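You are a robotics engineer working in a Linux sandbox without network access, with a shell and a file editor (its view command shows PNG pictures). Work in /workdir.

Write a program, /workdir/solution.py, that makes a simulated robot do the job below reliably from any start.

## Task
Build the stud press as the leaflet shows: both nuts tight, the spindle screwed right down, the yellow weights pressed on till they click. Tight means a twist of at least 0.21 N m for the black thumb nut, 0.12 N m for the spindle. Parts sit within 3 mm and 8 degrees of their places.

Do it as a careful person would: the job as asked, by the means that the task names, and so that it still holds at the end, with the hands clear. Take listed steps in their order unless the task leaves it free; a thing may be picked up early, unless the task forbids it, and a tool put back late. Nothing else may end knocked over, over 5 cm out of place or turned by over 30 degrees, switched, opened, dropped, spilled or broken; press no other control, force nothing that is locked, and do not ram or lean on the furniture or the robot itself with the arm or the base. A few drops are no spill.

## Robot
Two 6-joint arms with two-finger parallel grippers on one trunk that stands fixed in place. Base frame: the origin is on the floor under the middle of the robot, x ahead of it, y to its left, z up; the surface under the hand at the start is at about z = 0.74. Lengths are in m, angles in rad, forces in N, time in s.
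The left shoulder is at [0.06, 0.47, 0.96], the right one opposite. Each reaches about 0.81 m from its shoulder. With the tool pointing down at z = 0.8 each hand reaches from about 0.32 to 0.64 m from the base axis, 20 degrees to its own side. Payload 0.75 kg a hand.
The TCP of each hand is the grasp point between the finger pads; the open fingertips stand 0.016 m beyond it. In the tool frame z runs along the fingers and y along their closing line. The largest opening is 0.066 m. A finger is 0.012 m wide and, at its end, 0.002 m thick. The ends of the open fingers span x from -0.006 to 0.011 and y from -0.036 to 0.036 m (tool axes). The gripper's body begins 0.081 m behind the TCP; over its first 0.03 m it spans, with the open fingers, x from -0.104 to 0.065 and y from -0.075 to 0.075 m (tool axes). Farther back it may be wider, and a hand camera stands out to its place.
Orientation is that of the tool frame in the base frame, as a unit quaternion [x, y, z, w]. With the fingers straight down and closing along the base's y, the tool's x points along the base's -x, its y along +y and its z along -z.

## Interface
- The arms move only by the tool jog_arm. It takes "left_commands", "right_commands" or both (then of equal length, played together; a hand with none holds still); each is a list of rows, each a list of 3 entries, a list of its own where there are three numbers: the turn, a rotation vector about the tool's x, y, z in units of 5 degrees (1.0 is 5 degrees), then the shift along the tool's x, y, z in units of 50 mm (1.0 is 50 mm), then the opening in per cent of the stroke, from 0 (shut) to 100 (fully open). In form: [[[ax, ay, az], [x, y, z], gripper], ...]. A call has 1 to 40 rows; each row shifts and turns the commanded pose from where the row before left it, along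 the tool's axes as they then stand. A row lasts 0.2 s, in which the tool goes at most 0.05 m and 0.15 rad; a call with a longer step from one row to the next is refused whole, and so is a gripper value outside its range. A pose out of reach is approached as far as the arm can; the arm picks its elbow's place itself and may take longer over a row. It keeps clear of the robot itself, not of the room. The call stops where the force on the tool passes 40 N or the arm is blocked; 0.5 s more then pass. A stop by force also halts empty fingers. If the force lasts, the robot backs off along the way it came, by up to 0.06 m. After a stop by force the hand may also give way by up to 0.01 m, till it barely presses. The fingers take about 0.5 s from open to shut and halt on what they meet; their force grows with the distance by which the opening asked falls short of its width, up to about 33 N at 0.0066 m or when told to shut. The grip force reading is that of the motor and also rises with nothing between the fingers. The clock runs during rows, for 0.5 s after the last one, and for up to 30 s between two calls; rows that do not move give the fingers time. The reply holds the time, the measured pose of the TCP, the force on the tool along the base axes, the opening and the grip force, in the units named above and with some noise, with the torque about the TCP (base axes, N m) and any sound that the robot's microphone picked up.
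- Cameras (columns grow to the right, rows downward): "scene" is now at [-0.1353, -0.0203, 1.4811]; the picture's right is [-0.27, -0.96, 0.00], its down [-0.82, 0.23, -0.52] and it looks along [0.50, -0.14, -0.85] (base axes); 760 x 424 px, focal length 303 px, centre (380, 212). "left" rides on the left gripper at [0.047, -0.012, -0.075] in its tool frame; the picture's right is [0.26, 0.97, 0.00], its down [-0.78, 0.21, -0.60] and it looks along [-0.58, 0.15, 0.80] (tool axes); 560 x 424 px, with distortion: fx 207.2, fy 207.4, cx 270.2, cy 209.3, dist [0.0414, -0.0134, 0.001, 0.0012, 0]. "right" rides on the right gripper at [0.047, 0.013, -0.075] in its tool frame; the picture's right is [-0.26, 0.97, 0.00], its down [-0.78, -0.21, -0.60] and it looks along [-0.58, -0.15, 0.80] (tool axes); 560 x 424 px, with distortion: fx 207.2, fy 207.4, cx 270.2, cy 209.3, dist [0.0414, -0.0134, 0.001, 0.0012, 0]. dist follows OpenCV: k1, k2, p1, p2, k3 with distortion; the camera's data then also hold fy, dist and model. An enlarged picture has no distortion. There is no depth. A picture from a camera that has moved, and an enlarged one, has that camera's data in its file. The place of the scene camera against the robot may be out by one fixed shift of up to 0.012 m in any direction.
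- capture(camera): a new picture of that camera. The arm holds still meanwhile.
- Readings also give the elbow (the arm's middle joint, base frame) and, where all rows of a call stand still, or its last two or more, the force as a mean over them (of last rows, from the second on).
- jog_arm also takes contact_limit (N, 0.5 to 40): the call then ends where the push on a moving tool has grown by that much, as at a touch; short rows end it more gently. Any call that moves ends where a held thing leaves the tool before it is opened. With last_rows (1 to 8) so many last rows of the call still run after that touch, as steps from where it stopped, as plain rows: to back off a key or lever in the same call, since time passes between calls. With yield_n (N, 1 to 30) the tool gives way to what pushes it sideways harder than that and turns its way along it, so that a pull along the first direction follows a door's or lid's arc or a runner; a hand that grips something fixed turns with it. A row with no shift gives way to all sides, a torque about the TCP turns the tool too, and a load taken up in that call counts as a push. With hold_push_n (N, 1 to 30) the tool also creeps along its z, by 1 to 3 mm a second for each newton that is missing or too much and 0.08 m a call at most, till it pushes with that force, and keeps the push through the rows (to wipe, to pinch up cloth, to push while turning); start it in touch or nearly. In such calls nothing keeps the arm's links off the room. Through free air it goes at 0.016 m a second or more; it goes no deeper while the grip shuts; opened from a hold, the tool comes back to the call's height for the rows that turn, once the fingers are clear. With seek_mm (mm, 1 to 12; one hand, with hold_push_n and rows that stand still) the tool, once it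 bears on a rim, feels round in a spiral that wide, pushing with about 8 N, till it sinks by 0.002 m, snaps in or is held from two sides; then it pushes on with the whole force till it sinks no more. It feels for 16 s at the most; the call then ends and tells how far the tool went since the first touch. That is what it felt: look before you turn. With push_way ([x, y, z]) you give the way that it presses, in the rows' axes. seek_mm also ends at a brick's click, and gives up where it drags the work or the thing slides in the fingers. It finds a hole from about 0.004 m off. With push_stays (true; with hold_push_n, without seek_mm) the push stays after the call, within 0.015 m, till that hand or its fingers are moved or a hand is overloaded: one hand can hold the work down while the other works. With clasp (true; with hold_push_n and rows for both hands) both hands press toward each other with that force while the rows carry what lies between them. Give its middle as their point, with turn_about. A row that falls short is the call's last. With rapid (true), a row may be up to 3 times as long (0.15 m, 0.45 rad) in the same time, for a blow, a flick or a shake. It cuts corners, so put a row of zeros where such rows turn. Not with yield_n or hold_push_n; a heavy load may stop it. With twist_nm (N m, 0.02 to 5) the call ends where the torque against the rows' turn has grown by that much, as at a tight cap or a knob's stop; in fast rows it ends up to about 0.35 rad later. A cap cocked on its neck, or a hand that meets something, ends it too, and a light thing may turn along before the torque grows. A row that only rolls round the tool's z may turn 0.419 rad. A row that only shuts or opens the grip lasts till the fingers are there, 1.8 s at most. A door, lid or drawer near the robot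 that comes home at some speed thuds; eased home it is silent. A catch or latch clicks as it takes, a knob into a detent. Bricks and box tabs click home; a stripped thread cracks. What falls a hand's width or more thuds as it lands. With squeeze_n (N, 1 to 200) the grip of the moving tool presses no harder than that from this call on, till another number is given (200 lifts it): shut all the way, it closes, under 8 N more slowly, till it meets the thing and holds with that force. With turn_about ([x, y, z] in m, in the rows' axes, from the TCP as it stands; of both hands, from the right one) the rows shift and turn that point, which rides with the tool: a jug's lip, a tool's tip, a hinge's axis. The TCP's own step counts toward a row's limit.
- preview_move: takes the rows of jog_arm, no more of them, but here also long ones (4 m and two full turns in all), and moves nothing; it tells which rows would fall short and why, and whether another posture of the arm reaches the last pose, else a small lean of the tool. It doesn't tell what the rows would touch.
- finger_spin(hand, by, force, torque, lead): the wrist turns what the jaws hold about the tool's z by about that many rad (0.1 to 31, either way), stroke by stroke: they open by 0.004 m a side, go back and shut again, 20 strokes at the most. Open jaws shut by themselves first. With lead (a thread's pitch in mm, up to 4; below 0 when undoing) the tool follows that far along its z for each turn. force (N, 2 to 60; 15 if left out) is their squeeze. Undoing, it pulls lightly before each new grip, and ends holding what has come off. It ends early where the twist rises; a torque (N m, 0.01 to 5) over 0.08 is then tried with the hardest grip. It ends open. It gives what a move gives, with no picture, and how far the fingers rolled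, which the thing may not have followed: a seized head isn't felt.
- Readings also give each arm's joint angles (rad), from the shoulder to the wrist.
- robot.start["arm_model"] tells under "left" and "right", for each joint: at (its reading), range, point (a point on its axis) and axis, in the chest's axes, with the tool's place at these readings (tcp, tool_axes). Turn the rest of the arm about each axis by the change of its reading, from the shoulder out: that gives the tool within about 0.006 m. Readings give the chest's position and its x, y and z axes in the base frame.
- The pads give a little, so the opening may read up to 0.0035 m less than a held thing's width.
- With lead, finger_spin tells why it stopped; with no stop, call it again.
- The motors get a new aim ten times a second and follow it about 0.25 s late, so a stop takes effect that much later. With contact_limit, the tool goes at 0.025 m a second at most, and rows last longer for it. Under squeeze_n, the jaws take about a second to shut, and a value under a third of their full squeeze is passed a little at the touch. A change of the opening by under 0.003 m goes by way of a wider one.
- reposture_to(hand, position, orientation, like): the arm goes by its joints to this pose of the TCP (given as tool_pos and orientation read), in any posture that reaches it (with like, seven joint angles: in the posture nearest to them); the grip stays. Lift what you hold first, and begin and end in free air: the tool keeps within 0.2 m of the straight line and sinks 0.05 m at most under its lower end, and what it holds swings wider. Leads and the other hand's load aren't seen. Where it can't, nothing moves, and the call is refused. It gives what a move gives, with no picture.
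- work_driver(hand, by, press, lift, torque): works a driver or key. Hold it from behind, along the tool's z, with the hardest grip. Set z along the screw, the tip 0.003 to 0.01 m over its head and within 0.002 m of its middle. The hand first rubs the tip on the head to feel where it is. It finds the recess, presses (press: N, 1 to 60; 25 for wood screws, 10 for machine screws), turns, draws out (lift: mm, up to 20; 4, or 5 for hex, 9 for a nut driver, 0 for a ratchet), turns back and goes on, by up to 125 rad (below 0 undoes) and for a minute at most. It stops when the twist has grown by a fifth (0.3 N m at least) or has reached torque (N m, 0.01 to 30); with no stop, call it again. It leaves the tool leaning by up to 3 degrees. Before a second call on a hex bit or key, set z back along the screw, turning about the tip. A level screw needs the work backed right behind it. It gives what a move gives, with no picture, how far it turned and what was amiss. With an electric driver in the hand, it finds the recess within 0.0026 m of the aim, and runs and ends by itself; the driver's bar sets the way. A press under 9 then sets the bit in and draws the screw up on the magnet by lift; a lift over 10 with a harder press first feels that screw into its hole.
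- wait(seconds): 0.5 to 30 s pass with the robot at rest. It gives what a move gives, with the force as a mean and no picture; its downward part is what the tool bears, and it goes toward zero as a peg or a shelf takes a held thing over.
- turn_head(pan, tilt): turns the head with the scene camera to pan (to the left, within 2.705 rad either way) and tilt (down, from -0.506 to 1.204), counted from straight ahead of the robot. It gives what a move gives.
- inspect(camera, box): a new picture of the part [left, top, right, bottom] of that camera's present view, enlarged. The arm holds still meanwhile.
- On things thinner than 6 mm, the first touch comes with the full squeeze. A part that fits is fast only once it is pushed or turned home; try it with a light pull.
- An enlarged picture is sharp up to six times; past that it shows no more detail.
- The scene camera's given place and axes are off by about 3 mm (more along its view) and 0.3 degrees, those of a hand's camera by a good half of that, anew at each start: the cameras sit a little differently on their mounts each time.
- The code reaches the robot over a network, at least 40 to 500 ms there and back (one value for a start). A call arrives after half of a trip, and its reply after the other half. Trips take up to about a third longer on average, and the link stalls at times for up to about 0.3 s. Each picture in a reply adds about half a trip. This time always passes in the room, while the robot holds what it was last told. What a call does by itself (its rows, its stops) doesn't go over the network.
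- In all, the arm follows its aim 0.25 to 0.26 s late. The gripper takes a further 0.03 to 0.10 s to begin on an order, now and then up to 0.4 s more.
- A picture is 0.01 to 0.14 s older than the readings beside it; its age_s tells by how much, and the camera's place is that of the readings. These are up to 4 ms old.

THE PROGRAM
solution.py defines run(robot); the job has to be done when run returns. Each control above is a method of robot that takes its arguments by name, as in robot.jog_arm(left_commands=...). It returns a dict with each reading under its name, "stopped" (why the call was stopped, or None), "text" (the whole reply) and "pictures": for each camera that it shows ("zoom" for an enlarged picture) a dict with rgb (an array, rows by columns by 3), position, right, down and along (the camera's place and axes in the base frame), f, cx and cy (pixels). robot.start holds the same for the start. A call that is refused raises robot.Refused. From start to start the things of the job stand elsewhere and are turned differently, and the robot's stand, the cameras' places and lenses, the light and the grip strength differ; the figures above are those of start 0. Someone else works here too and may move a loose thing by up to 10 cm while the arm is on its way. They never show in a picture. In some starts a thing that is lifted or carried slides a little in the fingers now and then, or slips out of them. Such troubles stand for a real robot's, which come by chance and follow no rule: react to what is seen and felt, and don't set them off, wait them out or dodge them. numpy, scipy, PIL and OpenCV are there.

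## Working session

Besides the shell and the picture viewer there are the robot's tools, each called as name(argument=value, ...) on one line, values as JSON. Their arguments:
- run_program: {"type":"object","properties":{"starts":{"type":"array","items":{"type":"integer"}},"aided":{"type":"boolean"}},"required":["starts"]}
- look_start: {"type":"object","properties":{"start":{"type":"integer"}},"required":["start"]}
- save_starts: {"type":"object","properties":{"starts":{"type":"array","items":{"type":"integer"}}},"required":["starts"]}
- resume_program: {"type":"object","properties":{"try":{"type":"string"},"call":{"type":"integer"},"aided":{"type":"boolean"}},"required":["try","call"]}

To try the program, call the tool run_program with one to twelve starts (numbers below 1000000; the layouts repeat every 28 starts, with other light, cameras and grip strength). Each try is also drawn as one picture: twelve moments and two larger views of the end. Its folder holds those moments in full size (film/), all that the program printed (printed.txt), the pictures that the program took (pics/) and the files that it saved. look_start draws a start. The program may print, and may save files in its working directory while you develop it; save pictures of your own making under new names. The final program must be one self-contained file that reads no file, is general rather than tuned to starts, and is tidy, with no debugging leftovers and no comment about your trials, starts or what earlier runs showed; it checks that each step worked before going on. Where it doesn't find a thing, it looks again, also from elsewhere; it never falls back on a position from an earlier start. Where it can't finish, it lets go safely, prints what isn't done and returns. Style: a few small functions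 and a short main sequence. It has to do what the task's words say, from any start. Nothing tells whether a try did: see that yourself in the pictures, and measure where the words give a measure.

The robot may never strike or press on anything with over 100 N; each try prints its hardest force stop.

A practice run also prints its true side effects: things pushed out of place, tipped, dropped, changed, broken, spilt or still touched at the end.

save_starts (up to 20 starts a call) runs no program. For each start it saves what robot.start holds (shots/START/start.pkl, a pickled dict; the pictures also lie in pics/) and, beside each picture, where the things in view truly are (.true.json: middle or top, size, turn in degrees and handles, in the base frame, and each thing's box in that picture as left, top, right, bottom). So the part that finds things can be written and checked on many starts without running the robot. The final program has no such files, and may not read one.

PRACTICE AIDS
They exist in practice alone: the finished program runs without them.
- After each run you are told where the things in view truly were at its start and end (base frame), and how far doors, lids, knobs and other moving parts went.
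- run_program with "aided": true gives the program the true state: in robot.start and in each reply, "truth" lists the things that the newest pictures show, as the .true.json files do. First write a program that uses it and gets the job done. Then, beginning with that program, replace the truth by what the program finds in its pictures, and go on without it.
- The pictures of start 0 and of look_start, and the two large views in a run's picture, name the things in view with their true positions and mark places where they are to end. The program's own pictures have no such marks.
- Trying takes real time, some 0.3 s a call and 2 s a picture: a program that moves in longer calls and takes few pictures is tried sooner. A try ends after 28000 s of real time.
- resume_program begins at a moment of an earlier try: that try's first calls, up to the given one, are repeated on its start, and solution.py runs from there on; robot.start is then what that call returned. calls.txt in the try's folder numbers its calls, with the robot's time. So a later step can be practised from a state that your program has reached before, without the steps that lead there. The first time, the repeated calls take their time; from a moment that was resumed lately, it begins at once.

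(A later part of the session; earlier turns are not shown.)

run_program(starts=[18,19,20,21,22,23,24,25])

```text
start 18: the program ran to its end; ended at 2148 s after 1266 calls; force stops 0; side effects: none; picture: runs/034_start18/film.png
truly, at the start (base frame, m): press bed middle [0.428, 0.067, 0.817], turned 88.0 degrees; black anvil die middle [0.466, 0.304, 0.783], turned -103.0 degrees; white fence bar middle [0.279, 0.105, 0.748], turned 63.0 degrees; ram plate middle [0.31, 0.395, 0.746], turned 122.0 degrees; steel punch die middle [0.509, 0.491, 0.776], turned 93.0 degrees; blue cross bar middle [0.4, 0.35, 0.748], turned -90.0 degrees; red rubber spring middle [0.621, 0.061, 0.762], turned -109.0 degrees; brass guide bush middle [0.291, 0.018, 0.748], turned 165.0 degrees; thick washer middle [0.292, -0.19, 0.755], turned -91.0 degrees; red rubber spring middle [0.432, -0.118, 0.762], turned -144.0 degrees; brass guide bush middle [0.324, -0.129, 0.748], turned 90.0 degrees; thick washer middle [0.348, -0.191, 0.755], turned -91.0 degrees; black thumb nut middle [0.252, -0.043, 0.747], turned 106.0 degrees; black thumb nut middle [0.262, -0.108, 0.747], turned -61.0 degrees; spindle middle [0.497, 0.44, 0.787], turned -13.0 degrees; yellow fly weight middle [0.441, -0.207, 0.753], turned 2.0 degrees
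truly, at the end (base frame, m): press bed middle [0.336, 0.006, 0.817], turned 38.0 degrees; black anvil die middle [0.34, 0.001, 0.763], turned -82.0 degrees; white fence bar middle [0.314, 0.036, 0.77], turned 38.0 degrees; ram plate middle [0.34, 0.0, 0.818], turned -142.0 degrees; blue cross bar middle [0.34, 0.0, 0.87], turned -142.0 degrees; red rubber spring middle [0.387, 0.037, 0.784], turned -38.0 degrees; thick washer middle [0.386, 0.036, 0.878], turned 8.0 degrees; red rubber spring middle [0.294, -0.033, 0.784], turned -151.0 degrees; black thumb nut middle [0.294, -0.034, 0.887], turned 125.0 degrees; black thumb nut middle [0.386, 0.037, 0.887], turned -122.0 degrees; spindle middle [0.34, 0.0, 0.886], turned 38.0 degrees; yellow fly weight middle [0.378, 0.03, 0.929], turned 71.0 degrees; yellow fly weight middle [0.302, -0.029, 0.929], turned -155.0 degrees; hip section middle [0.31, -0.51, 0.758], turned -90.0 degrees; neck section middle [0.3, -0.39, 0.75], turned -60.0 degrees; wooden top knob middle [0.405, -0.52, 0.755], turned 90.0 degrees
That didn't work: the spring slipped out of the fingers
The press is built.

start 19: the program ran to its end; ended at 1788 s after 1228 calls; force stops 0; side effects: none; picture: runs/034_start19/film.png
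truly, at the start (base frame, m): press bed middle [0.454, 0.019, 0.817], turned -89.0 degrees; black anvil die middle [0.475, 0.226, 0.783], turned -87.0 degrees; white fence bar middle [0.492, -0.178, 0.748], turned -27.0 degrees; ram plate middle [0.301, 0.205, 0.746], turned 55.0 degrees; steel punch die middle [0.551, 0.049, 0.765], turned -96.0 degrees; blue cross bar middle [0.299, 0.363, 0.748], turned 133.0 degrees; red rubber spring middle [0.35, -0.053, 0.762], turned 131.0 degrees; brass guide bush middle [0.622, -0.067, 0.748], turned 41.0 degrees; thick washer middle [0.383, -0.335, 0.755], turned -98.0 degrees; red rubber spring middle [0.581, -0.155, 0.762], turned 13.0 degrees; brass guide bush middle [0.259, -0.002, 0.748], turned 20.0 degrees; thick washer middle [0.439, -0.343, 0.755], turned -98.0 degrees; black thumb nut middle [0.245, -0.112, 0.747], turned 10.0 degrees; black thumb nut middle [0.324, -0.204, 0.747], turned -41.0 degrees; spindle middle [0.423, 0.45, 0.751], turned 168.0 degrees; yellow fly weight middle [0.499, -0.33, 0.753], turned -93.0 degrees
truly, at the end (base frame, m): press bed middle [0.32, 0.003, 0.817], turned -43.0 degrees; black anvil die middle [0.316, -0.002, 0.763], turned -57.0 degrees; white fence bar middle [0.345, 0.031, 0.77], turned -43.0 degrees; ram plate middle [0.315, -0.003, 0.818], turned 138.0 degrees; steel punch die middle [0.316, -0.003, 0.819], turned -18.0 degrees; blue cross bar middle [0.316, -0.002, 0.87], turned -42.0 degrees; red rubber spring middle [0.358, -0.042, 0.784], turned 166.0 degrees; brass guide bush middle [0.358, -0.041, 0.815], turned -1.0 degrees; thick washer middle [0.273, 0.037, 0.878], turned -118.0 degrees; red rubber spring middle [0.274, 0.038, 0.784], turned 121.0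 degrees; brass guide bush middle [0.273, 0.037, 0.815], turned -11.0 degrees; thick washer middle [0.359, -0.041, 0.878], turned -103.0 degrees; black thumb nut middle [0.358, -0.041, 0.887], turned 55.0 degrees; black thumb nut middle [0.273, 0.038, 0.887], turned -28.0 degrees; spindle middle [0.316, -0.002, 0.887], turned -40.0 degrees; yellow fly weight middle [0.353, -0.033, 0.93], turned -131.0 degrees
That didn't work: the nut slipped out of the fingers
The press is built.

start 20: the program ran to its end; ended at 857 s after 473 calls; force stops 0; side effects: none; picture: runs/034_start20/film.png
truly, at the start (base frame, m): press bed middle [0.522, -0.064, 0.817], turned -100.0 degrees; black anvil die middle [0.567, 0.118, 0.783], turned -95.0 degrees; white fence bar middle [0.327, 0.032, 0.748], turned 176.0 degrees; ram plate middle [0.333, 0.184, 0.746], turned -94.0 degrees; steel punch die middle [0.377, 0.123, 0.765], turned 77.0 degrees; blue cross bar middle [0.467, 0.184, 0.748], turned -66.0 degrees; red rubber spring middle [0.476, -0.394, 0.762], turned -168.0 degrees; brass guide bush middle [0.682, -0.091, 0.748], turned -13.0 degrees; thick washer middle [0.372, -0.332, 0.755], turned -89.0 degrees; red rubber spring middle [0.637, -0.21, 0.762], turned -110.0 degrees; brass guide bush middle [0.396, -0.132, 0.748], turned -27.0 degrees; thick washer middle [0.428, -0.33, 0.755], turned -89.0 degrees; black thumb nut middle [0.325, -0.176, 0.747], turned -86.0 degrees; black thumb nut middle [0.536, -0.246, 0.747], turned -103.0 degrees; spindle middle [0.524, 0.348, 0.751], turned -129.0 degrees; yellow fly weight middle [0.533, -0.334, 0.753], turned -127.0 degrees
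truly, at the end (base frame, m): press bed middle [0.345, 0.004, 0.817], turned 127.0 degrees; black anvil die middle [0.35, 0.008, 0.763], turned -157.0 degrees; white fence bar middle [0.314, -0.018, 0.77], turned 128.0 degrees; ram plate middle [0.388, 0.407, 0.746], turned 0.0 degrees; steel punch die middle [0.377, 0.123, 0.765], turned 77.0 degrees; blue cross bar middle [0.467, 0.184, 0.748], turned -66.0 degrees; red rubber spring middle [0.314, 0.054, 0.784], turned -101.0 degrees; brass guide bush middle [0.682, -0.091, 0.748], turned -13.0 degrees; thick washer middle [0.372, -0.332, 0.755], turned -89.0 degrees; red rubber spring middle [0.385, -0.038, 0.785], turned -133.0 degrees; brass guide bush middle [0.384, -0.039, 0.815], turned -54.0 degrees; thick washer middle [0.428, -0.33, 0.755], turned -89.0 degrees; black thumb nut middle [0.32, -0.256, 0.747], turned -85.0 degrees; black thumb nut middle [0.536, -0.246, 0.747], turned -103.0 degrees; spindle middle [0.524, 0.348, 0.751], turned -129.0 degrees; yellow fly weight middle [0.533, -0.334, 0.753], turned -127.0 degrees
That didn't work: neither hand can take the bush
That didn't work: neither hand can take the bush
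That didn't work: neither hand can take the bush
That didn't work: neither hand can take the bush
That didn't work: neither hand can take the bush
That didn't work: neither hand can take the bush
That didn't work: neither hand can take the bush
dev cap reached

start 21: the program ran to its end; ended at 2435 s after 1596 calls; force stops 0; side effects: none; picture: runs/034_start21/film.png
truly, at the start (base frame, m): press bed middle [0.565, -0.066, 0.817], turned -117.0 degrees; black anvil die middle [0.604, 0.082, 0.783], turned -93.0 degrees; white fence bar middle [0.409, -0.068, 0.748], turned 45.0 degrees; ram plate middle [0.366, 0.185, 0.746], turned -92.0 degrees; steel punch die middle [0.35, 0.178, 0.777], turned -24.0 degrees; blue cross bar middle [0.455, 0.151, 0.748], turned 72.0 degrees; red rubber spring middle [0.484, -0.317, 0.762], turned -6.0 degrees; brass guide bush middle [0.371, -0.259, 0.748], turned -161.0 degrees; thick washer middle [0.475, -0.426, 0.755], turned -65.0 degrees; red rubber spring middle [0.352, -0.478, 0.762], turned 152.0 degrees; brass guide bush middle [0.578, -0.215, 0.748], turned 177.0 degrees; thick washer middle [0.525, -0.402, 0.755], turned -65.0 degrees; black thumb nut middle [0.446, -0.179, 0.747], turned -3.0 degrees; black thumb nut middle [0.442, -0.26, 0.747], turned -153.0 degrees; spindle middle [0.638, 0.273, 0.751], turned 87.0 degrees; yellow fly weight middle [0.605, -0.305, 0.753], turned -132.0 degrees
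truly, at the end (base frame, m): press bed middle [0.359, 0.0, 0.817], turned -92.0 degrees; black anvil die middle [0.353, 0.0, 0.763], turned -47.0 degrees; white fence bar middle [0.397, -0.001, 0.77], turned 88.0 degrees; ram plate middle [0.352, 0.001, 0.818], turned 88.0 degrees; steel punch die middle [0.353, 0.001, 0.819], turned -41.0 degrees; blue cross bar middle [0.353, -0.001, 0.87], turned -91.0 degrees; red rubber spring middle [0.355, 0.058, 0.784], turned 54.0 degrees; brass guide bush middle [0.351, -0.058, 0.815], turned -180.0 degrees; red rubber spring middle [0.351, -0.058, 0.784], turned 75.0 degrees; black thumb nut middle [0.351, -0.058, 0.887], turned -24.0 degrees; black thumb nut middle [0.355, 0.058, 0.887], turned -87.0 degrees; spindle middle [0.638, 0.273, 0.751], turned 87.0 degrees; yellow fly weight middle [0.605, -0.305, 0.753], turned -132.0 degrees; yellow fly weight middle [0.625, -0.466, 0.753], turned 12.0 degrees; neck section middle [0.4, -0.59, 0.75], turned -60.0 degrees
That didn't work: the fence isn't where it was
That didn't work: the punch slipped out of the fingers
That didn't work: the washer doesn't sit right
That didn't work: the nut doesn't get tight
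That didn't work: the nut doesn't get tight
That didn't work: neither hand can take the spindle
That didn't work: neither hand can take the spindle
dev cap reached

start 22: the program ran to its end; ended at 188 s after 124 calls; force stops 0; side effects: none; picture: runs/034_start22/film.png
truly, at the start (base frame, m): press bed middle [0.379, -0.092, 0.817], turned 78.0 degrees; black anvil die middle [0.49, 0.06, 0.783], turned -64.0 degrees; white fence bar middle [0.264, 0.182, 0.748], turned 94.0 degrees; ram plate middle [0.337, 0.131, 0.746], turned -100.0 degrees; steel punch die middle [0.506, 0.02, 0.765], turned -15.0 degrees; blue cross bar middle [0.251, -0.103, 0.748], turned -81.0 degrees; red rubber spring middle [0.644, -0.242, 0.762], turned -86.0 degrees; brass guide bush middle [0.282, -0.438, 0.748], turned -73.0 degrees; thick washer middle [0.273, -0.382, 0.755], turned -80.0 degrees; red rubber spring middle [0.368, -0.225, 0.762], turned 64.0 degrees; brass guide bush middle [0.437, -0.322, 0.748], turned 81.0 degrees; thick washer middle [0.328, -0.373, 0.755], turned -80.0 degrees; black thumb nut middle [0.285, -0.218, 0.747], turned -9.0 degrees; black thumb nut middle [0.523, -0.196, 0.747], turned 70.0 degrees; spindle middle [0.538, 0.334, 0.751], turned -94.0 degrees; yellow fly weight middle [0.456, -0.393, 0.753], turned 25.0 degrees
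truly, at the end (base frame, m): press bed middle [0.379, -0.092, 0.817], turned 78.0 degrees; black anvil die middle [0.49, 0.06, 0.783], turned -64.0 degrees; white fence bar middle [0.264, 0.182, 0.748], turned 94.0 degrees; ram plate middle [0.395, 0.278, 0.746], turned 30.0 degrees; steel punch die middle [0.506, 0.02, 0.765], turned -15.0 degrees; blue cross bar middle [0.251, -0.103, 0.748], turned -81.0 degrees; red rubber spring middle [0.644, -0.242, 0.762], turned -86.0 degrees; brass guide bush middle [0.282, -0.438, 0.748], turned -73.0 degrees; thick washer middle [0.273, -0.382, 0.755], turned -80.0 degrees; red rubber spring middle [0.368, -0.225, 0.762], turned 64.0 degrees; brass guide bush middle [0.437, -0.322, 0.748], turned 81.0 degrees; thick washer middle [0.328, -0.373, 0.755], turned -80.0 degrees; black thumb nut middle [0.285, -0.218, 0.747], turned -9.0 degrees; black thumb nut middle [0.523, -0.196, 0.747], turned 70.0 degrees; spindle middle [0.538, 0.334, 0.751], turned -94.0 degrees; yellow fly weight middle [0.456, -0.393, 0.753], turned 25.0 degrees
That didn't work: neither hand can take the cross bar
That didn't work: neither hand can take the cross bar
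That didn't work: neither hand can take the cross bar
That didn't work: neither hand can take the cross bar
That didn't work: neither hand can take the cross bar
That didn't work: neither hand can take the cross bar
That didn't work: neither hand can take the cross bar
dev cap reached

start 23: the program ran to its end; ended at 1807 s after 1381 calls; force stops 0; side effects: none; picture: runs/034_start23/film.png
truly, at the start (base frame, m): press bed middle [0.482, 0.04, 0.817], turned -89.0 degrees; black anvil die middle [0.51, 0.201, 0.783], turned -92.0 degrees; white fence bar middle [0.314, 0.052, 0.748], turned -43.0 degrees; ram plate middle [0.325, 0.235, 0.746], turned -107.0 degrees; steel punch die middle [0.59, -0.061, 0.765], turned -52.0 degrees; blue cross bar middle [0.402, 0.275, 0.748], turned -92.0 degrees; red rubber spring middle [0.312, -0.173, 0.762], turned 16.0 degrees; brass guide bush middle [0.506, -0.097, 0.748], turned -72.0 degrees; thick washer middle [0.378, -0.301, 0.755], turned -67.0 degrees; red rubber spring middle [0.53, -0.219, 0.762], turned 107.0 degrees; brass guide bush middle [0.243, -0.273, 0.748], turned -128.0 degrees; thick washer middle [0.43, -0.279, 0.755], turned -67.0 degrees; black thumb nut middle [0.308, -0.023, 0.747], turned 42.0 degrees; black thumb nut middle [0.408, -0.11, 0.747], turned 25.0 degrees; spindle middle [0.453, 0.307, 0.753], turned -143.0 degrees; yellow fly weight middle [0.476, -0.16, 0.753], turned -53.0 degrees
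truly, at the end (base frame, m): press bed middle [0.307, 0.02, 0.817], turned -178.0 degrees; white fence bar middle [0.309, -0.018, 0.77], turned 2.0 degrees; ram plate middle [0.307, 0.026, 0.818], turned 2.0 degrees; blue cross bar middle [0.307, 0.026, 0.87], turned 2.0 degrees; red rubber spring middle [0.249, 0.025, 0.784], turned 152.0 degrees; red rubber spring middle [0.365, 0.028, 0.784], turned 154.0 degrees; thick washer middle [0.365, 0.027, 0.878], turned 16.0 degrees; black thumb nut middle [0.365, 0.028, 0.887], turned -19.0 degrees; black thumb nut middle [0.249, 0.024, 0.887], turned -67.0 degrees; spindle middle [0.307, 0.026, 0.886], turned 2.0 degrees; yellow fly weight middle [0.355, 0.028, 0.929], turned -35.0 degrees; yellow fly weight middle [0.259, 0.024, 0.929], turned 165.0 degrees; neck section middle [0.3, -0.49, 0.75], turned -60.0 degrees; hip section middle [0.31, -0.61, 0.758], turned -90.0 degrees; rib section middle [0.41, -0.48, 0.754], turned -110.0 degrees; wooden top knob middle [0.405, -0.62, 0.755], turned 90.0 degrees
That didn't work: the spindle doesn't go on
The press is built.

start 24: the program ran to its end; ended at 1824 s after 1339 calls; force stops 0; side effects: none; picture: runs/034_start24/film.png
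truly, at the start (base frame, m): press bed middle [0.465, -0.072, 0.817], turned 61.0 degrees; black anvil die middle [0.52, 0.078, 0.783], turned -88.0 degrees; white fence bar middle [0.293, 0.096, 0.748], turned 33.0 degrees; ram plate middle [0.37, 0.34, 0.746], turned 103.0 degrees; steel punch die middle [0.405, 0.368, 0.765], turned 31.0 degrees; blue cross bar middle [0.424, 0.131, 0.748], turned -98.0 degrees; red rubber spring middle [0.397, -0.23, 0.762], turned -19.0 degrees; brass guide bush middle [0.35, -0.442, 0.748], turned 67.0 degrees; thick washer middle [0.376, -0.365, 0.755], turned -83.0 degrees; red rubber spring middle [0.679, -0.158, 0.762], turned 118.0 degrees; brass guide bush middle [0.241, -0.125, 0.748], turned 61.0 degrees; thick washer middle [0.432, -0.359, 0.755], turned -83.0 degrees; black thumb nut middle [0.312, -0.059, 0.747], turned 70.0 degrees; black thumb nut middle [0.312, -0.179, 0.747], turned 38.0 degrees; spindle middle [0.528, 0.385, 0.751], turned -75.0 degrees; yellow fly weight middle [0.322, -0.266, 0.753], turned -80.0 degrees
truly, at the end (base frame, m): press bed middle [0.326, -0.004, 0.817], turned -56.0 degrees; black anvil die middle [0.321, -0.007, 0.763], turned -132.0 degrees; white fence bar middle [0.356, 0.017, 0.77], turned -56.0 degrees; ram plate middle [0.321, -0.007, 0.818], turned 124.0 degrees; steel punch die middle [0.321, -0.007, 0.819], turned 4.0 degrees; blue cross bar middle [0.321, -0.008, 0.87], turned -56.0 degrees; red rubber spring middle [0.289, 0.041, 0.784], turned 45.0 degrees; brass guide bush middle [0.288, 0.041, 0.815], turned 37.0 degrees; thick washer middle [0.353, -0.055, 0.878], turned -72.0 degrees; red rubber spring middle [0.353, -0.055, 0.784], turned 91.0 degrees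; brass guide bush middle [0.352, -0.055, 0.815], turned 20.0 degrees; thick washer middle [0.288, 0.041, 0.878], turned 3.0 degrees; black thumb nut middle [0.288, 0.041, 0.887], turned 103.0 degrees; black thumb nut middle [0.353, -0.055, 0.887], turned -3.0 degrees; spindle middle [0.321, -0.008, 0.887], turned 133.0 degrees; yellow fly weight middle [0.288, 0.027, 0.929], turned -122.0 degrees
That didn't work: the bush slipped out of the fingers
That didn't work: the weight slipped out of the fingers
The press is built.

start 25: the program ran to its end; ended at 857 s after 458 calls; force stops 0; side effects: none; picture: runs/034_start25/film.png
truly, at the start (base frame, m): press bed middle [0.381, 0.148, 0.817], turned 79.0 degrees; black anvil die middle [0.523, 0.277, 0.783], turned -92.0 degrees; white fence bar middle [0.259, -0.048, 0.748], turned -80.0 degrees; ram plate middle [0.262, 0.338, 0.746], turned 103.0 degrees; steel punch die middle [0.339, 0.33, 0.765], turned -132.0 degrees; blue cross bar middle [0.385, 0.471, 0.748], turned 113.0 degrees; red rubber spring middle [0.586, -0.09, 0.762], turned -110.0 degrees; brass guide bush middle [0.656, 0.07, 0.748], turned 9.0 degrees; thick washer middle [0.251, -0.202, 0.755], turned -119.0 degrees; red rubber spring middle [0.548, 0.084, 0.762], turned -97.0 degrees; brass guide bush middle [0.51, -0.127, 0.748], turned -10.0 degrees; thick washer middle [0.3, -0.229, 0.755], turned -119.0 degrees; black thumb nut middle [0.325, 0.0, 0.747], turned -25.0 degrees; black thumb nut middle [0.369, -0.097, 0.747], turned -150.0 degrees; spindle middle [0.482, 0.473, 0.751], turned -177.0 degrees; yellow fly weight middle [0.444, -0.193, 0.753], turned 53.0 degrees
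truly, at the end (base frame, m): press bed middle [0.302, -0.013, 0.817], turned 78.0 degrees; black anvil die middle [0.308, -0.014, 0.763], turned -132.0 degrees; white fence bar middle [0.265, -0.005, 0.77], turned 79.0 degrees; ram plate middle [0.262, 0.338, 0.746], turned 103.0 degrees; steel punch die middle [0.339, 0.33, 0.765], turned -132.0 degrees; blue cross bar middle [0.385, 0.471, 0.748], turned 113.0 degrees; red rubber spring middle [0.32, 0.043, 0.784], turned -101.0 degrees; brass guide bush middle [0.656, 0.07, 0.748], turned 9.0 degrees; thick washer middle [0.251, -0.202, 0.755], turned -119.0 degrees; red rubber spring middle [0.296, -0.071, 0.784], turned -125.0 degrees; brass guide bush middle [0.297, -0.07, 0.815], turned -8.0 degrees; thick washer middle [0.3, -0.229, 0.755], turned -119.0 degrees; black thumb nut middle [0.414, 0.284, 0.747], turned 5.0 degrees; black thumb nut middle [0.369, -0.097, 0.747], turned -150.0 degrees; spindle middle [0.482, 0.473, 0.751], turned -177.0 degrees; yellow fly weight middle [0.444, -0.193, 0.753], turned 53.0 degrees
That didn't work: the fence isn't where it was
That didn't work: neither hand can take the bush
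That didn't work: neither hand can take the bush
That didn't work: neither hand can take the bush
That didn't work: neither hand can take the bush
That didn't work: neither hand can take the bush
That didn't work: neither hand can take the bush
dev cap reached
```

```bash
cd /workdir && ls && wc -l src/*.py
```

```text
__pycache__
build.sh
dev
old
ortho.py
pics
py
runs
sheet.py
shots
solution.py
src
start0
tr.py
   113 src/a_math.py
   197 src/b_view.py
   246 src/c_shape.py
    56 src/d_parts.py
   271 src/e_arm.py
    51 src/f_calib.py
   240 src/g_find.py
   256 src/h_cell.py
   309 src/i_grip.py
   173 src/j_bed.py
   187 src/k_fit.py
    97 src/l_screw.py
    63 src/m_main.py
  2259 total
```

```bash
cd /workdir && cat src/i_grip.py
```

```text
# ---------------------------------------------------------------- picking up and setting down

PINCH = pose(np.array([3.5, 0, TIP - 3]) * MM)
PINCHES = {  # where the fingers may pinch each part: its width and the height (mm), and what else Hold takes
    "anvil": [(24, 15.5)], "spring": [(26, 33)], "bush": [(20, 10), (26.7, 2.2)], "ram plate": [(37.7, 5.5)], "punch": [(22, 36)],
    "cross bar": [(31.8, 5.5)], "washer": [(22, -0.5), (22, 4)], "nut": [(27.6, 6)], "weight": [(29.8, 7)],
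    "fence": [*[(18, 6.5, x, (0, 0, 0), skew) for x in (0, 28, -28) for skew in (0, 20, -20, 40, -40)],
              *[(15.7, 7.8, 0, (a * 90, 0, 0)) for a in SIDES]],
    "spindle": [(21.5, 63), *[(12, height, 0, (0, 0, 90)) for height in (38, 31, 24)],
                *[(7.5, 67.2, a * 26, (b * 90, 0, 0)) for a in SIDES for b in SIDES]]}
HOVER = 0.05
BACK = pose(-EZ * HOVER)
DETOUR = 40
GRAZING = np.sin(33 * DEG)


class Hold:
    """A way to hold a part; grip is the tool's pose in the part's axes.

    The hand is leant by angle and turned by turn (degrees). With a skew it comes in askew, and
    the part swings into line as the fingers close. In a shallow hold the fingertips touch the bench.
    """

    def __init__(self, kind, angle, width, height, x=0, turn=(0, 0, 0), skew=0):
        self.angle, self.shallow, self.failures = angle, kind == "washer" and height > 0, 0
        self.awkward = abs(skew) / 10 + abs(x) / 10 + self.shallow * (1 + abs(angle) / (8 * DEG))
        self.width, self.opening = width * MM, (width + 13 + abs(skew) * 0.9) * MM
        depth = pose(EX * PINCH[0, 3] * (kind in THREADED and not angle) + EZ * 2.5 * MM * np.sin(angle) ** 2)
        spot = pose((x * MM, 0, height * MM), rot(np.array(turn) * DEG)) @ pose(EZ * 4.3 * MM * np.sin(2 * abs(angle)))
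        self.grip, self.entry = (spot @ pointing_down((0, 0, 0), yaw) @ turned(EY, angle) @ inverse(PINCH) @ depth
                                 for yaw in (0, skew * DEG))


@lru_cache(maxsize=None)
def holds(kind):
    """The holds that keep the hand clear of the part itself, the straightest first."""
    found = [Hold(kind, angle, *pinch) for angle in sorted(np.arange(-19, 20) * 7.5 * DEG, key=abs) for pinch in PINCHES[kind]]
    return [hold for hold in found if all(clearance(hand_shape(round(gap / MM)), T, SHAPES[kind], np.eye(4)) > least * MM
                                          for gap, T, least in ((hold.opening, hold.entry, 2.5), (hold.width, hold.grip, -1.5)))]


def turns(kind, T, free=False):
    """T, and T turned about the part's axis in the ways that make no difference."""
    return [T @ turned(EZ, angle) for angle in np.arange(0, 360, 15 if free or kind in ROUND else 180) * DEG]


def approach(cell, arm, thing, hold, limit=np.inf, ignore=()):
    """The cost of taking the thing so, and the tool's pose for it."""
    def cost_of(T, limit):
        penalty = hold.awkward + 3 * hold.failures + (slant(T) / (25 * DEG)) ** 2 + (T[2, 1] / 0.4) ** 2
        return penalty + strain(cell, arm, T, hold.opening, -HOVER * T[:3, 2], [thing, *ignore], limit - penalty)

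    poses = [T @ hold.entry for T in turns(thing.kind, thing.T)]
    return easiest([T for T in poses if abs(T[2, 1]) < 0.5 and T[2, 2] < -0.55], cost_of, limit)


def taking(cell, options, limit=np.inf, ignore=()):
    """Of the options (arm, part, hold, further cost), the least cost in all, and its arm, part and hold."""
    cost, found = easiest(options, lambda option, most: option[3] + approach(cell, *option[:3], most - option[3], ignore)[0], limit)
    return cost, found and found[:3]


def hiding(cell, arm, *things):
    return [(other.shape, other.T) for other in cell.besides(*things)] + ([(arm.load.shape, carried(arm))] if arm.load else [])


def align(cell, arm, views):
    """Corrects the press's place on the bench, and the hand's height and lean, by the press's edges; says whether they show."""
    frame = [cell.bed] + [thing for thing in cell.built if thing.kind in FLAT]
    T, quality = refit(Group(frame), cell.bed.T, views, spreads(1.5, 1, 0.4, 1), hiding(cell, arm, *frame))
    if quality > 0.25:
        cell.relocate(cell.bed, upright(*T[:2, 3], BENCH, heading(T)))
        arm.fix = cell.bed.T @ inverse(T) @ arm.fix
        for view in views:
            view.T = cell.bed.T @ inverse(T) @ view.T
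    return quality > 0.25


def on_press(cell, thing):
    spot = carry(inverse(cell.bed.T), thing.middle)
    return thing is not cell.bed and ((cell.bed.shape.low < spot) & (spot < cell.bed.shape.high + EZ)).all()


def measure(cell, arm, thing, spread):
    """Looks at a thing with the hand's camera and corrects its pose; says whether it is there."""
    view = arm.look(cell.bench)
    close = arm.zoom(view, thing.middle, thing.shape.radius + abs(spread[:3]).max())
    if on_press(cell, thing):
        align(cell, arm, [view, close])
    if unit(view.eye - thing.middle)[2] < GRAZING and not spread[2, 2]:
        spread = spread + spreads(0, 1.2)
    T, quality = refit(thing.shape, thing.T, [view, close], spread, hiding(cell, arm, thing))
    share, free = coverage(thing.kind, T, view, cell.besides(thing))
    if quality < (0.43 if share < 0.3 * free - 0.05 else 0.2 if thing.kind in SLENDER else 0.28):
        return False
    cell.relocate(thing, grounded(thing.kind, T, view))
    return True


def expect(cell, arm, thing, spread):
    thing.doubted = not measure(cell, arm, thing, spread)
    if thing.doubted:
        raise Trouble(f"the {thing.kind} isn't where it was")


def pick(cell, arm, thing, hold):
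    """Comes over a thing, looks again on the way down, grips it and lifts it."""
    arm.opening = hold.opening
    for _ in range(3):
        T, planned = approach(cell, arm, thing, hold)[1], thing.T
        if T is None:
            raise Trouble(f"the {thing.kind} can't be taken as planned")
        grip = inverse(thing.T) @ T
        travel(cell, arm, T @ BACK)
        expect(cell, arm, thing, slack(thing.kind, thing.T, 5))
        if norm(difference(thing.T @ grip, T)[:3]) < 5 * MM and norm(difference(thing.T, planned)[3:]) < 8 * DEG:
            break
    arm.settle(thing.T @ grip @ BACK, 3, 8, 3, 2)
    arm.move(thing.T @ grip, stride=0.015, still=1)
    expect(cell, arm, thing, slack(thing.kind, thing.T, 1.5))
    arm.settle(thing.T @ grip, 0.8, 1.5, 1.3, 3 if hold.shallow else 6)
    if hold.shallow:
        arm.push(2)
    arm.grip(0)
    arm.stand(2)
    if not -4.5 * MM < arm.gap - hold.width < 2 * MM:
        thing.doubted = True
        hold.failures += 1
        raise Trouble(f"the fingers missed the {thing.kind}")
    thing.T = thing.T @ grip @ inverse(hold.grip)
    measure(cell, arm, thing, spreads(1.5 + hold.awkward, 0.4, 1.5, 3 * (thing.kind not in ROUND)))
    cell.things.remove(thing)
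    arm.load, arm.hold = thing, hold
    arm.load_pose = arm.gripped_pose = inverse(arm.tool) @ thing.T
    arm.move(arm.drawn_in(raised(arm.tool, 0.045)), stride=0.012)


def check_load(cell, arm):
    """Looks at the held part and corrects its pose in the fingers; gives the picture.

    A picture tells little of how far off a slender part is: it is sought where it was gripped, and below.
    """
    thing, view, slender = arm.load, arm.look(cell.bench), arm.load.kind in SLENDER
    T = arm.tool @ (arm.gripped_pose if slender else arm.load_pose)
    views = [view, arm.zoom(view, carry(T, thing.shape.middle), thing.shape.radius)]
    axes, lever = arm.tool[:3, :3].T, T[:3, 3] - carry(arm.tool, PINCH[:3, 3])
    spread = np.column_stack([np.r_[axis * size * MM, 0, 0, 0] for axis, size in zip(axes, (2, 0.3, 2))]
                             + [np.r_[np.cross(axis, lever), axis] * size * DEG for axis, size in zip(axes, (0.7, 4, 0.7))])
    if slender:
        spread = np.column_stack([spread * (0.3, 1, 0.3, 1, 0.3, 1), np.r_[(EZ - axes[1] * axes[1, 2]) * 3.5 * MM, 0, 0, 0]])
    arm.load_pose = inverse(arm.tool) @ (fit if slender else refit)(thing.shape, T, views, spread)[0]
    return view


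def tool_for(arm, T):
    """The tool's pose that puts its load at T."""
    return T @ inverse(arm.load_pose)


def carried(arm):
    return arm.tool @ arm.load_pose


def draw_back(arm, opening):
    arm.grip(opening)
    arm.stand(1)
    arm.move(arm.drawn_in(arm.tool @ BACK), stride=0.012)


def release(cell, arm):
    thing = arm.load
    thing.T, arm.load = carried(arm), None
    cell.things.append(thing)
    draw_back(arm, arm.gap + 9 * MM)
    return thing


def leave(cell, arm, grip, width, place, rise, ignore, limit):
    """The cost of bringing a part down to a place from rise above it, and of drawing back from it."""
    T, gap = place @ grip, width + 8 * MM
    cost = strain(cell, arm, T, gap, EZ * rise, ignore, limit)
    return cost if T[2, 2] < -0.99 or cost >= limit else max(cost, strain(cell, arm, T, gap, -HOVER * T[:3, 2], ignore, limit))


def reach_of(arm, points):
    return np.linalg.norm((points - arm.points[1])[..., :2], axis=-1)


def ways_to_lie(kind, grip):
    """The poses on z = 0 in which a part may be left: upright, or tipped over with the fingers closing level."""
    roll = {"spindle": 0, "fence": 90}.get(kind, -np.arctan2(grip[1, 1], grip[0, 1]) / DEG)
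    return [resting(kind)] * (kind != "spindle") + [resting(kind, 107 if kind == "bush" else 90, roll + half) for half in (0, 180)]


def free_spot(cell, arm, thing, grip, width, takers, keep_out, limit=np.inf):
    """The cost of the best place at which to leave a part that is held so, and that place.

    If it may be, the place is clear of the things keep_out, and one of the takers (arm, hold, cost) can take the part there.
    """
    spots, others = np.mgrid[0.24:0.62:0.02, -0.46:0.55:0.02, BENCH:1].reshape(3, -1).T, cell.besides(thing)

    def near(other):
        return other.shape.distances(carry(inverse(other.T), spots + EZ * 4 * MM)) < 0.03

    spots = spots[(inset(cell.table, spots) > 0.04) & ~np.any([near(other) for other in others], 0)]
    costs = (np.linalg.norm(spots - thing.middle, axis=1) / 0.4 + sum(near(other) for other in keep_out)
             + sum(((reach_of(user, spots) - 0.4) / 0.15) ** 2 for user in {arm, *[taker[0] for taker in takers[:1]]}))

    righters = [(arm, hold, DETOUR / 2) for hold in holds(thing.kind) if takers and thing.kind not in SLENDER
                and 35 * DEG < abs(hold.angle) < 50 * DEG and abs(hold.grip[2, 1]) < 0.1 and not hold.awkward]

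    def cost_of(option, limit):
        cost, place = option
        cost += (lean(place) > 1) * (3 if thing.kind in SLENDER else 25) + (slant(place @ grip) / (35 * DEG)) ** 2
        if cost >= limit or arm.stretch(place @ grip) > 0.985 or inset(cell.table, carry(place, thing.shape.corners)).min() < 0.012:
            return np.inf
        room = min(clearance(thing.shape, place, other.shape, other.T) for other in others)
        if room < 0.01:
            return np.inf
        cost += (FAR - room) / 0.005 + 8 * sum(clearance(thing.shape, place, other.shape, other.T) < 0.02 for other in keep_out)
        cost += leave(cell, arm, grip, width, place, HOVER, [thing], limit - cost)
        options = [(taker, Thing(thing.kind, place), hold, further)
                   for taker, hold, further in [*takers, *righters * int(lean(place) > 1)] if cost < limit]
        return cost + (min(DETOUR, taking(cell, options, min(DETOUR, limit - cost), [thing])[0]) if options else 0)

    cost, found = easiest([(costs[k], upright(*spots[k], yaw) @ rest) for k in peaks(100 - costs, spots, 0.025, 100)
                           for rest in ways_to_lie(thing.kind, grip) for yaw in np.arange(0, 360, 30) * DEG], cost_of, limit)
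    return cost, found and found[1]


def set_down(cell, arm, takers=(), keep_out=()):
    """Leaves the load on a free spot of the bench."""
    check_load(cell, arm)
    thing = arm.load
    thing.T = carried(arm)
    place = free_spot(cell, arm, thing, inverse(arm.load_pose), arm.hold.width, takers, keep_out)[1]
    if place is None:
        raise Trouble(f"there is no free spot for the {thing.kind}")
    travel(cell, arm, tool_for(arm, raised(place, 0.03)))
    check_load(cell, arm)
    arm.move(tool_for(arm, raised(place, 0.005)), stride=0.01, still=1)
    arm.settle(tool_for(arm, raised(place, 0.003)), 3, 1.5, 1, 3)
    arm.move(raised(arm.tool, place[2, 3] - carried(arm)[2, 3] - 1 * MM), still=1, free=False)
    release(cell, arm)
    thing.T = pose(np.r_[thing.T[:2, 3], place[2, 3]], place[:3, :3])
    expect(cell, arm, thing, slack(thing.kind, thing.T, 4))


def lying_on(cell, things):
    """The loose parts that rest on any of these things."""
    return [other for other in cell.loose if any(
        thing.kind in FLAT and other.middle[2] > thing.middle[2] + 8 * MM
        and clearance(other.shape, other.T, thing.shape, thing.T) < 2 * MM for thing in things)]


def handiest(cell, things, ignore=()):
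    """The least cost of taking one of these parts, and the arm, the part and the hold for it."""
    def left_lying(thing, hold):
        return 8 * (thing.kind != "spindle" and 62 * DEG < abs(hold.angle) > lean(thing.T) - 30 * DEG)

    return taking(cell, [(arm, thing, hold, left_lying(thing, hold))
                         for thing in things for hold in holds(thing.kind) for arm in cell.arms], ignore=ignore)


def with_foresight(cell, first, takers, keep_out):
    """The arm, part and hold first; or, if they lead to no good place for the part, others that do."""
    thing = first[1]

    def cost_of(option, limit):
        arm, _, hold = option
        cost = approach(cell, *option, limit)[0]
        return cost + (cost < limit and free_spot(cell, arm, thing, hold.grip, hold.width, takers, keep_out, limit - cost)[0])

    cost = cost_of(first, np.inf)
    if cost < approach(cell, *first)[0] + 20:
        return first
    others = [taking(cell, [(arm, thing, hold, 0) for hold in holds(thing.kind) if abs(hold.angle - angle * DEG) < 8 * DEG])[1]
              for angle in (45, -45, 25, -25, 0, 135, -135) for arm in cell.arms]
    return easiest(filter(None, others), cost_of, cost - 3)[1] or first


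def in_the_way(cell, things):
    """The loose parts that keep a hand from taking one of these, and the room that the hand needs."""
    found = handiest(cell, things, cell.loose)[1]
    if not found:
        raise Trouble(f"neither hand can take the {things[0].kind}")
    T, hand = approach(cell, *found, ignore=cell.loose)[1], hand_shape(round(found[2].opening / MM))
    room = [Thing("obstacle", U, hand) for U in (T, T @ BACK)]
    return [other for other in cell.loose if other is not found[1]
            and min(clearance(hand, part.T, other.shape, other.T) for part in room) < 8 * MM], room


def shift(cell, things, takers=(), keep_out=()):
    """Moves the handiest of these parts to a better spot on the bench, or first a part that is in its way."""
    if lying_on(cell, things):
        things, takers = lying_on(cell, things), ()
    cost, found = handiest(cell, things)
    if cost > CRAMPED:
        blocking, room = in_the_way(cell, things)
        other = handiest(cell, blocking)[1]
        if other:
            found, takers, keep_out = other, (), [*keep_out, *room]
    if not found:
        raise Trouble(f"neither hand can take the {things[0].kind}")
    arm, thing, hold = with_foresight(cell, found, takers, keep_out)
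    pick(cell, arm, thing, hold)
    set_down(cell, arm, takers, keep_out)
```

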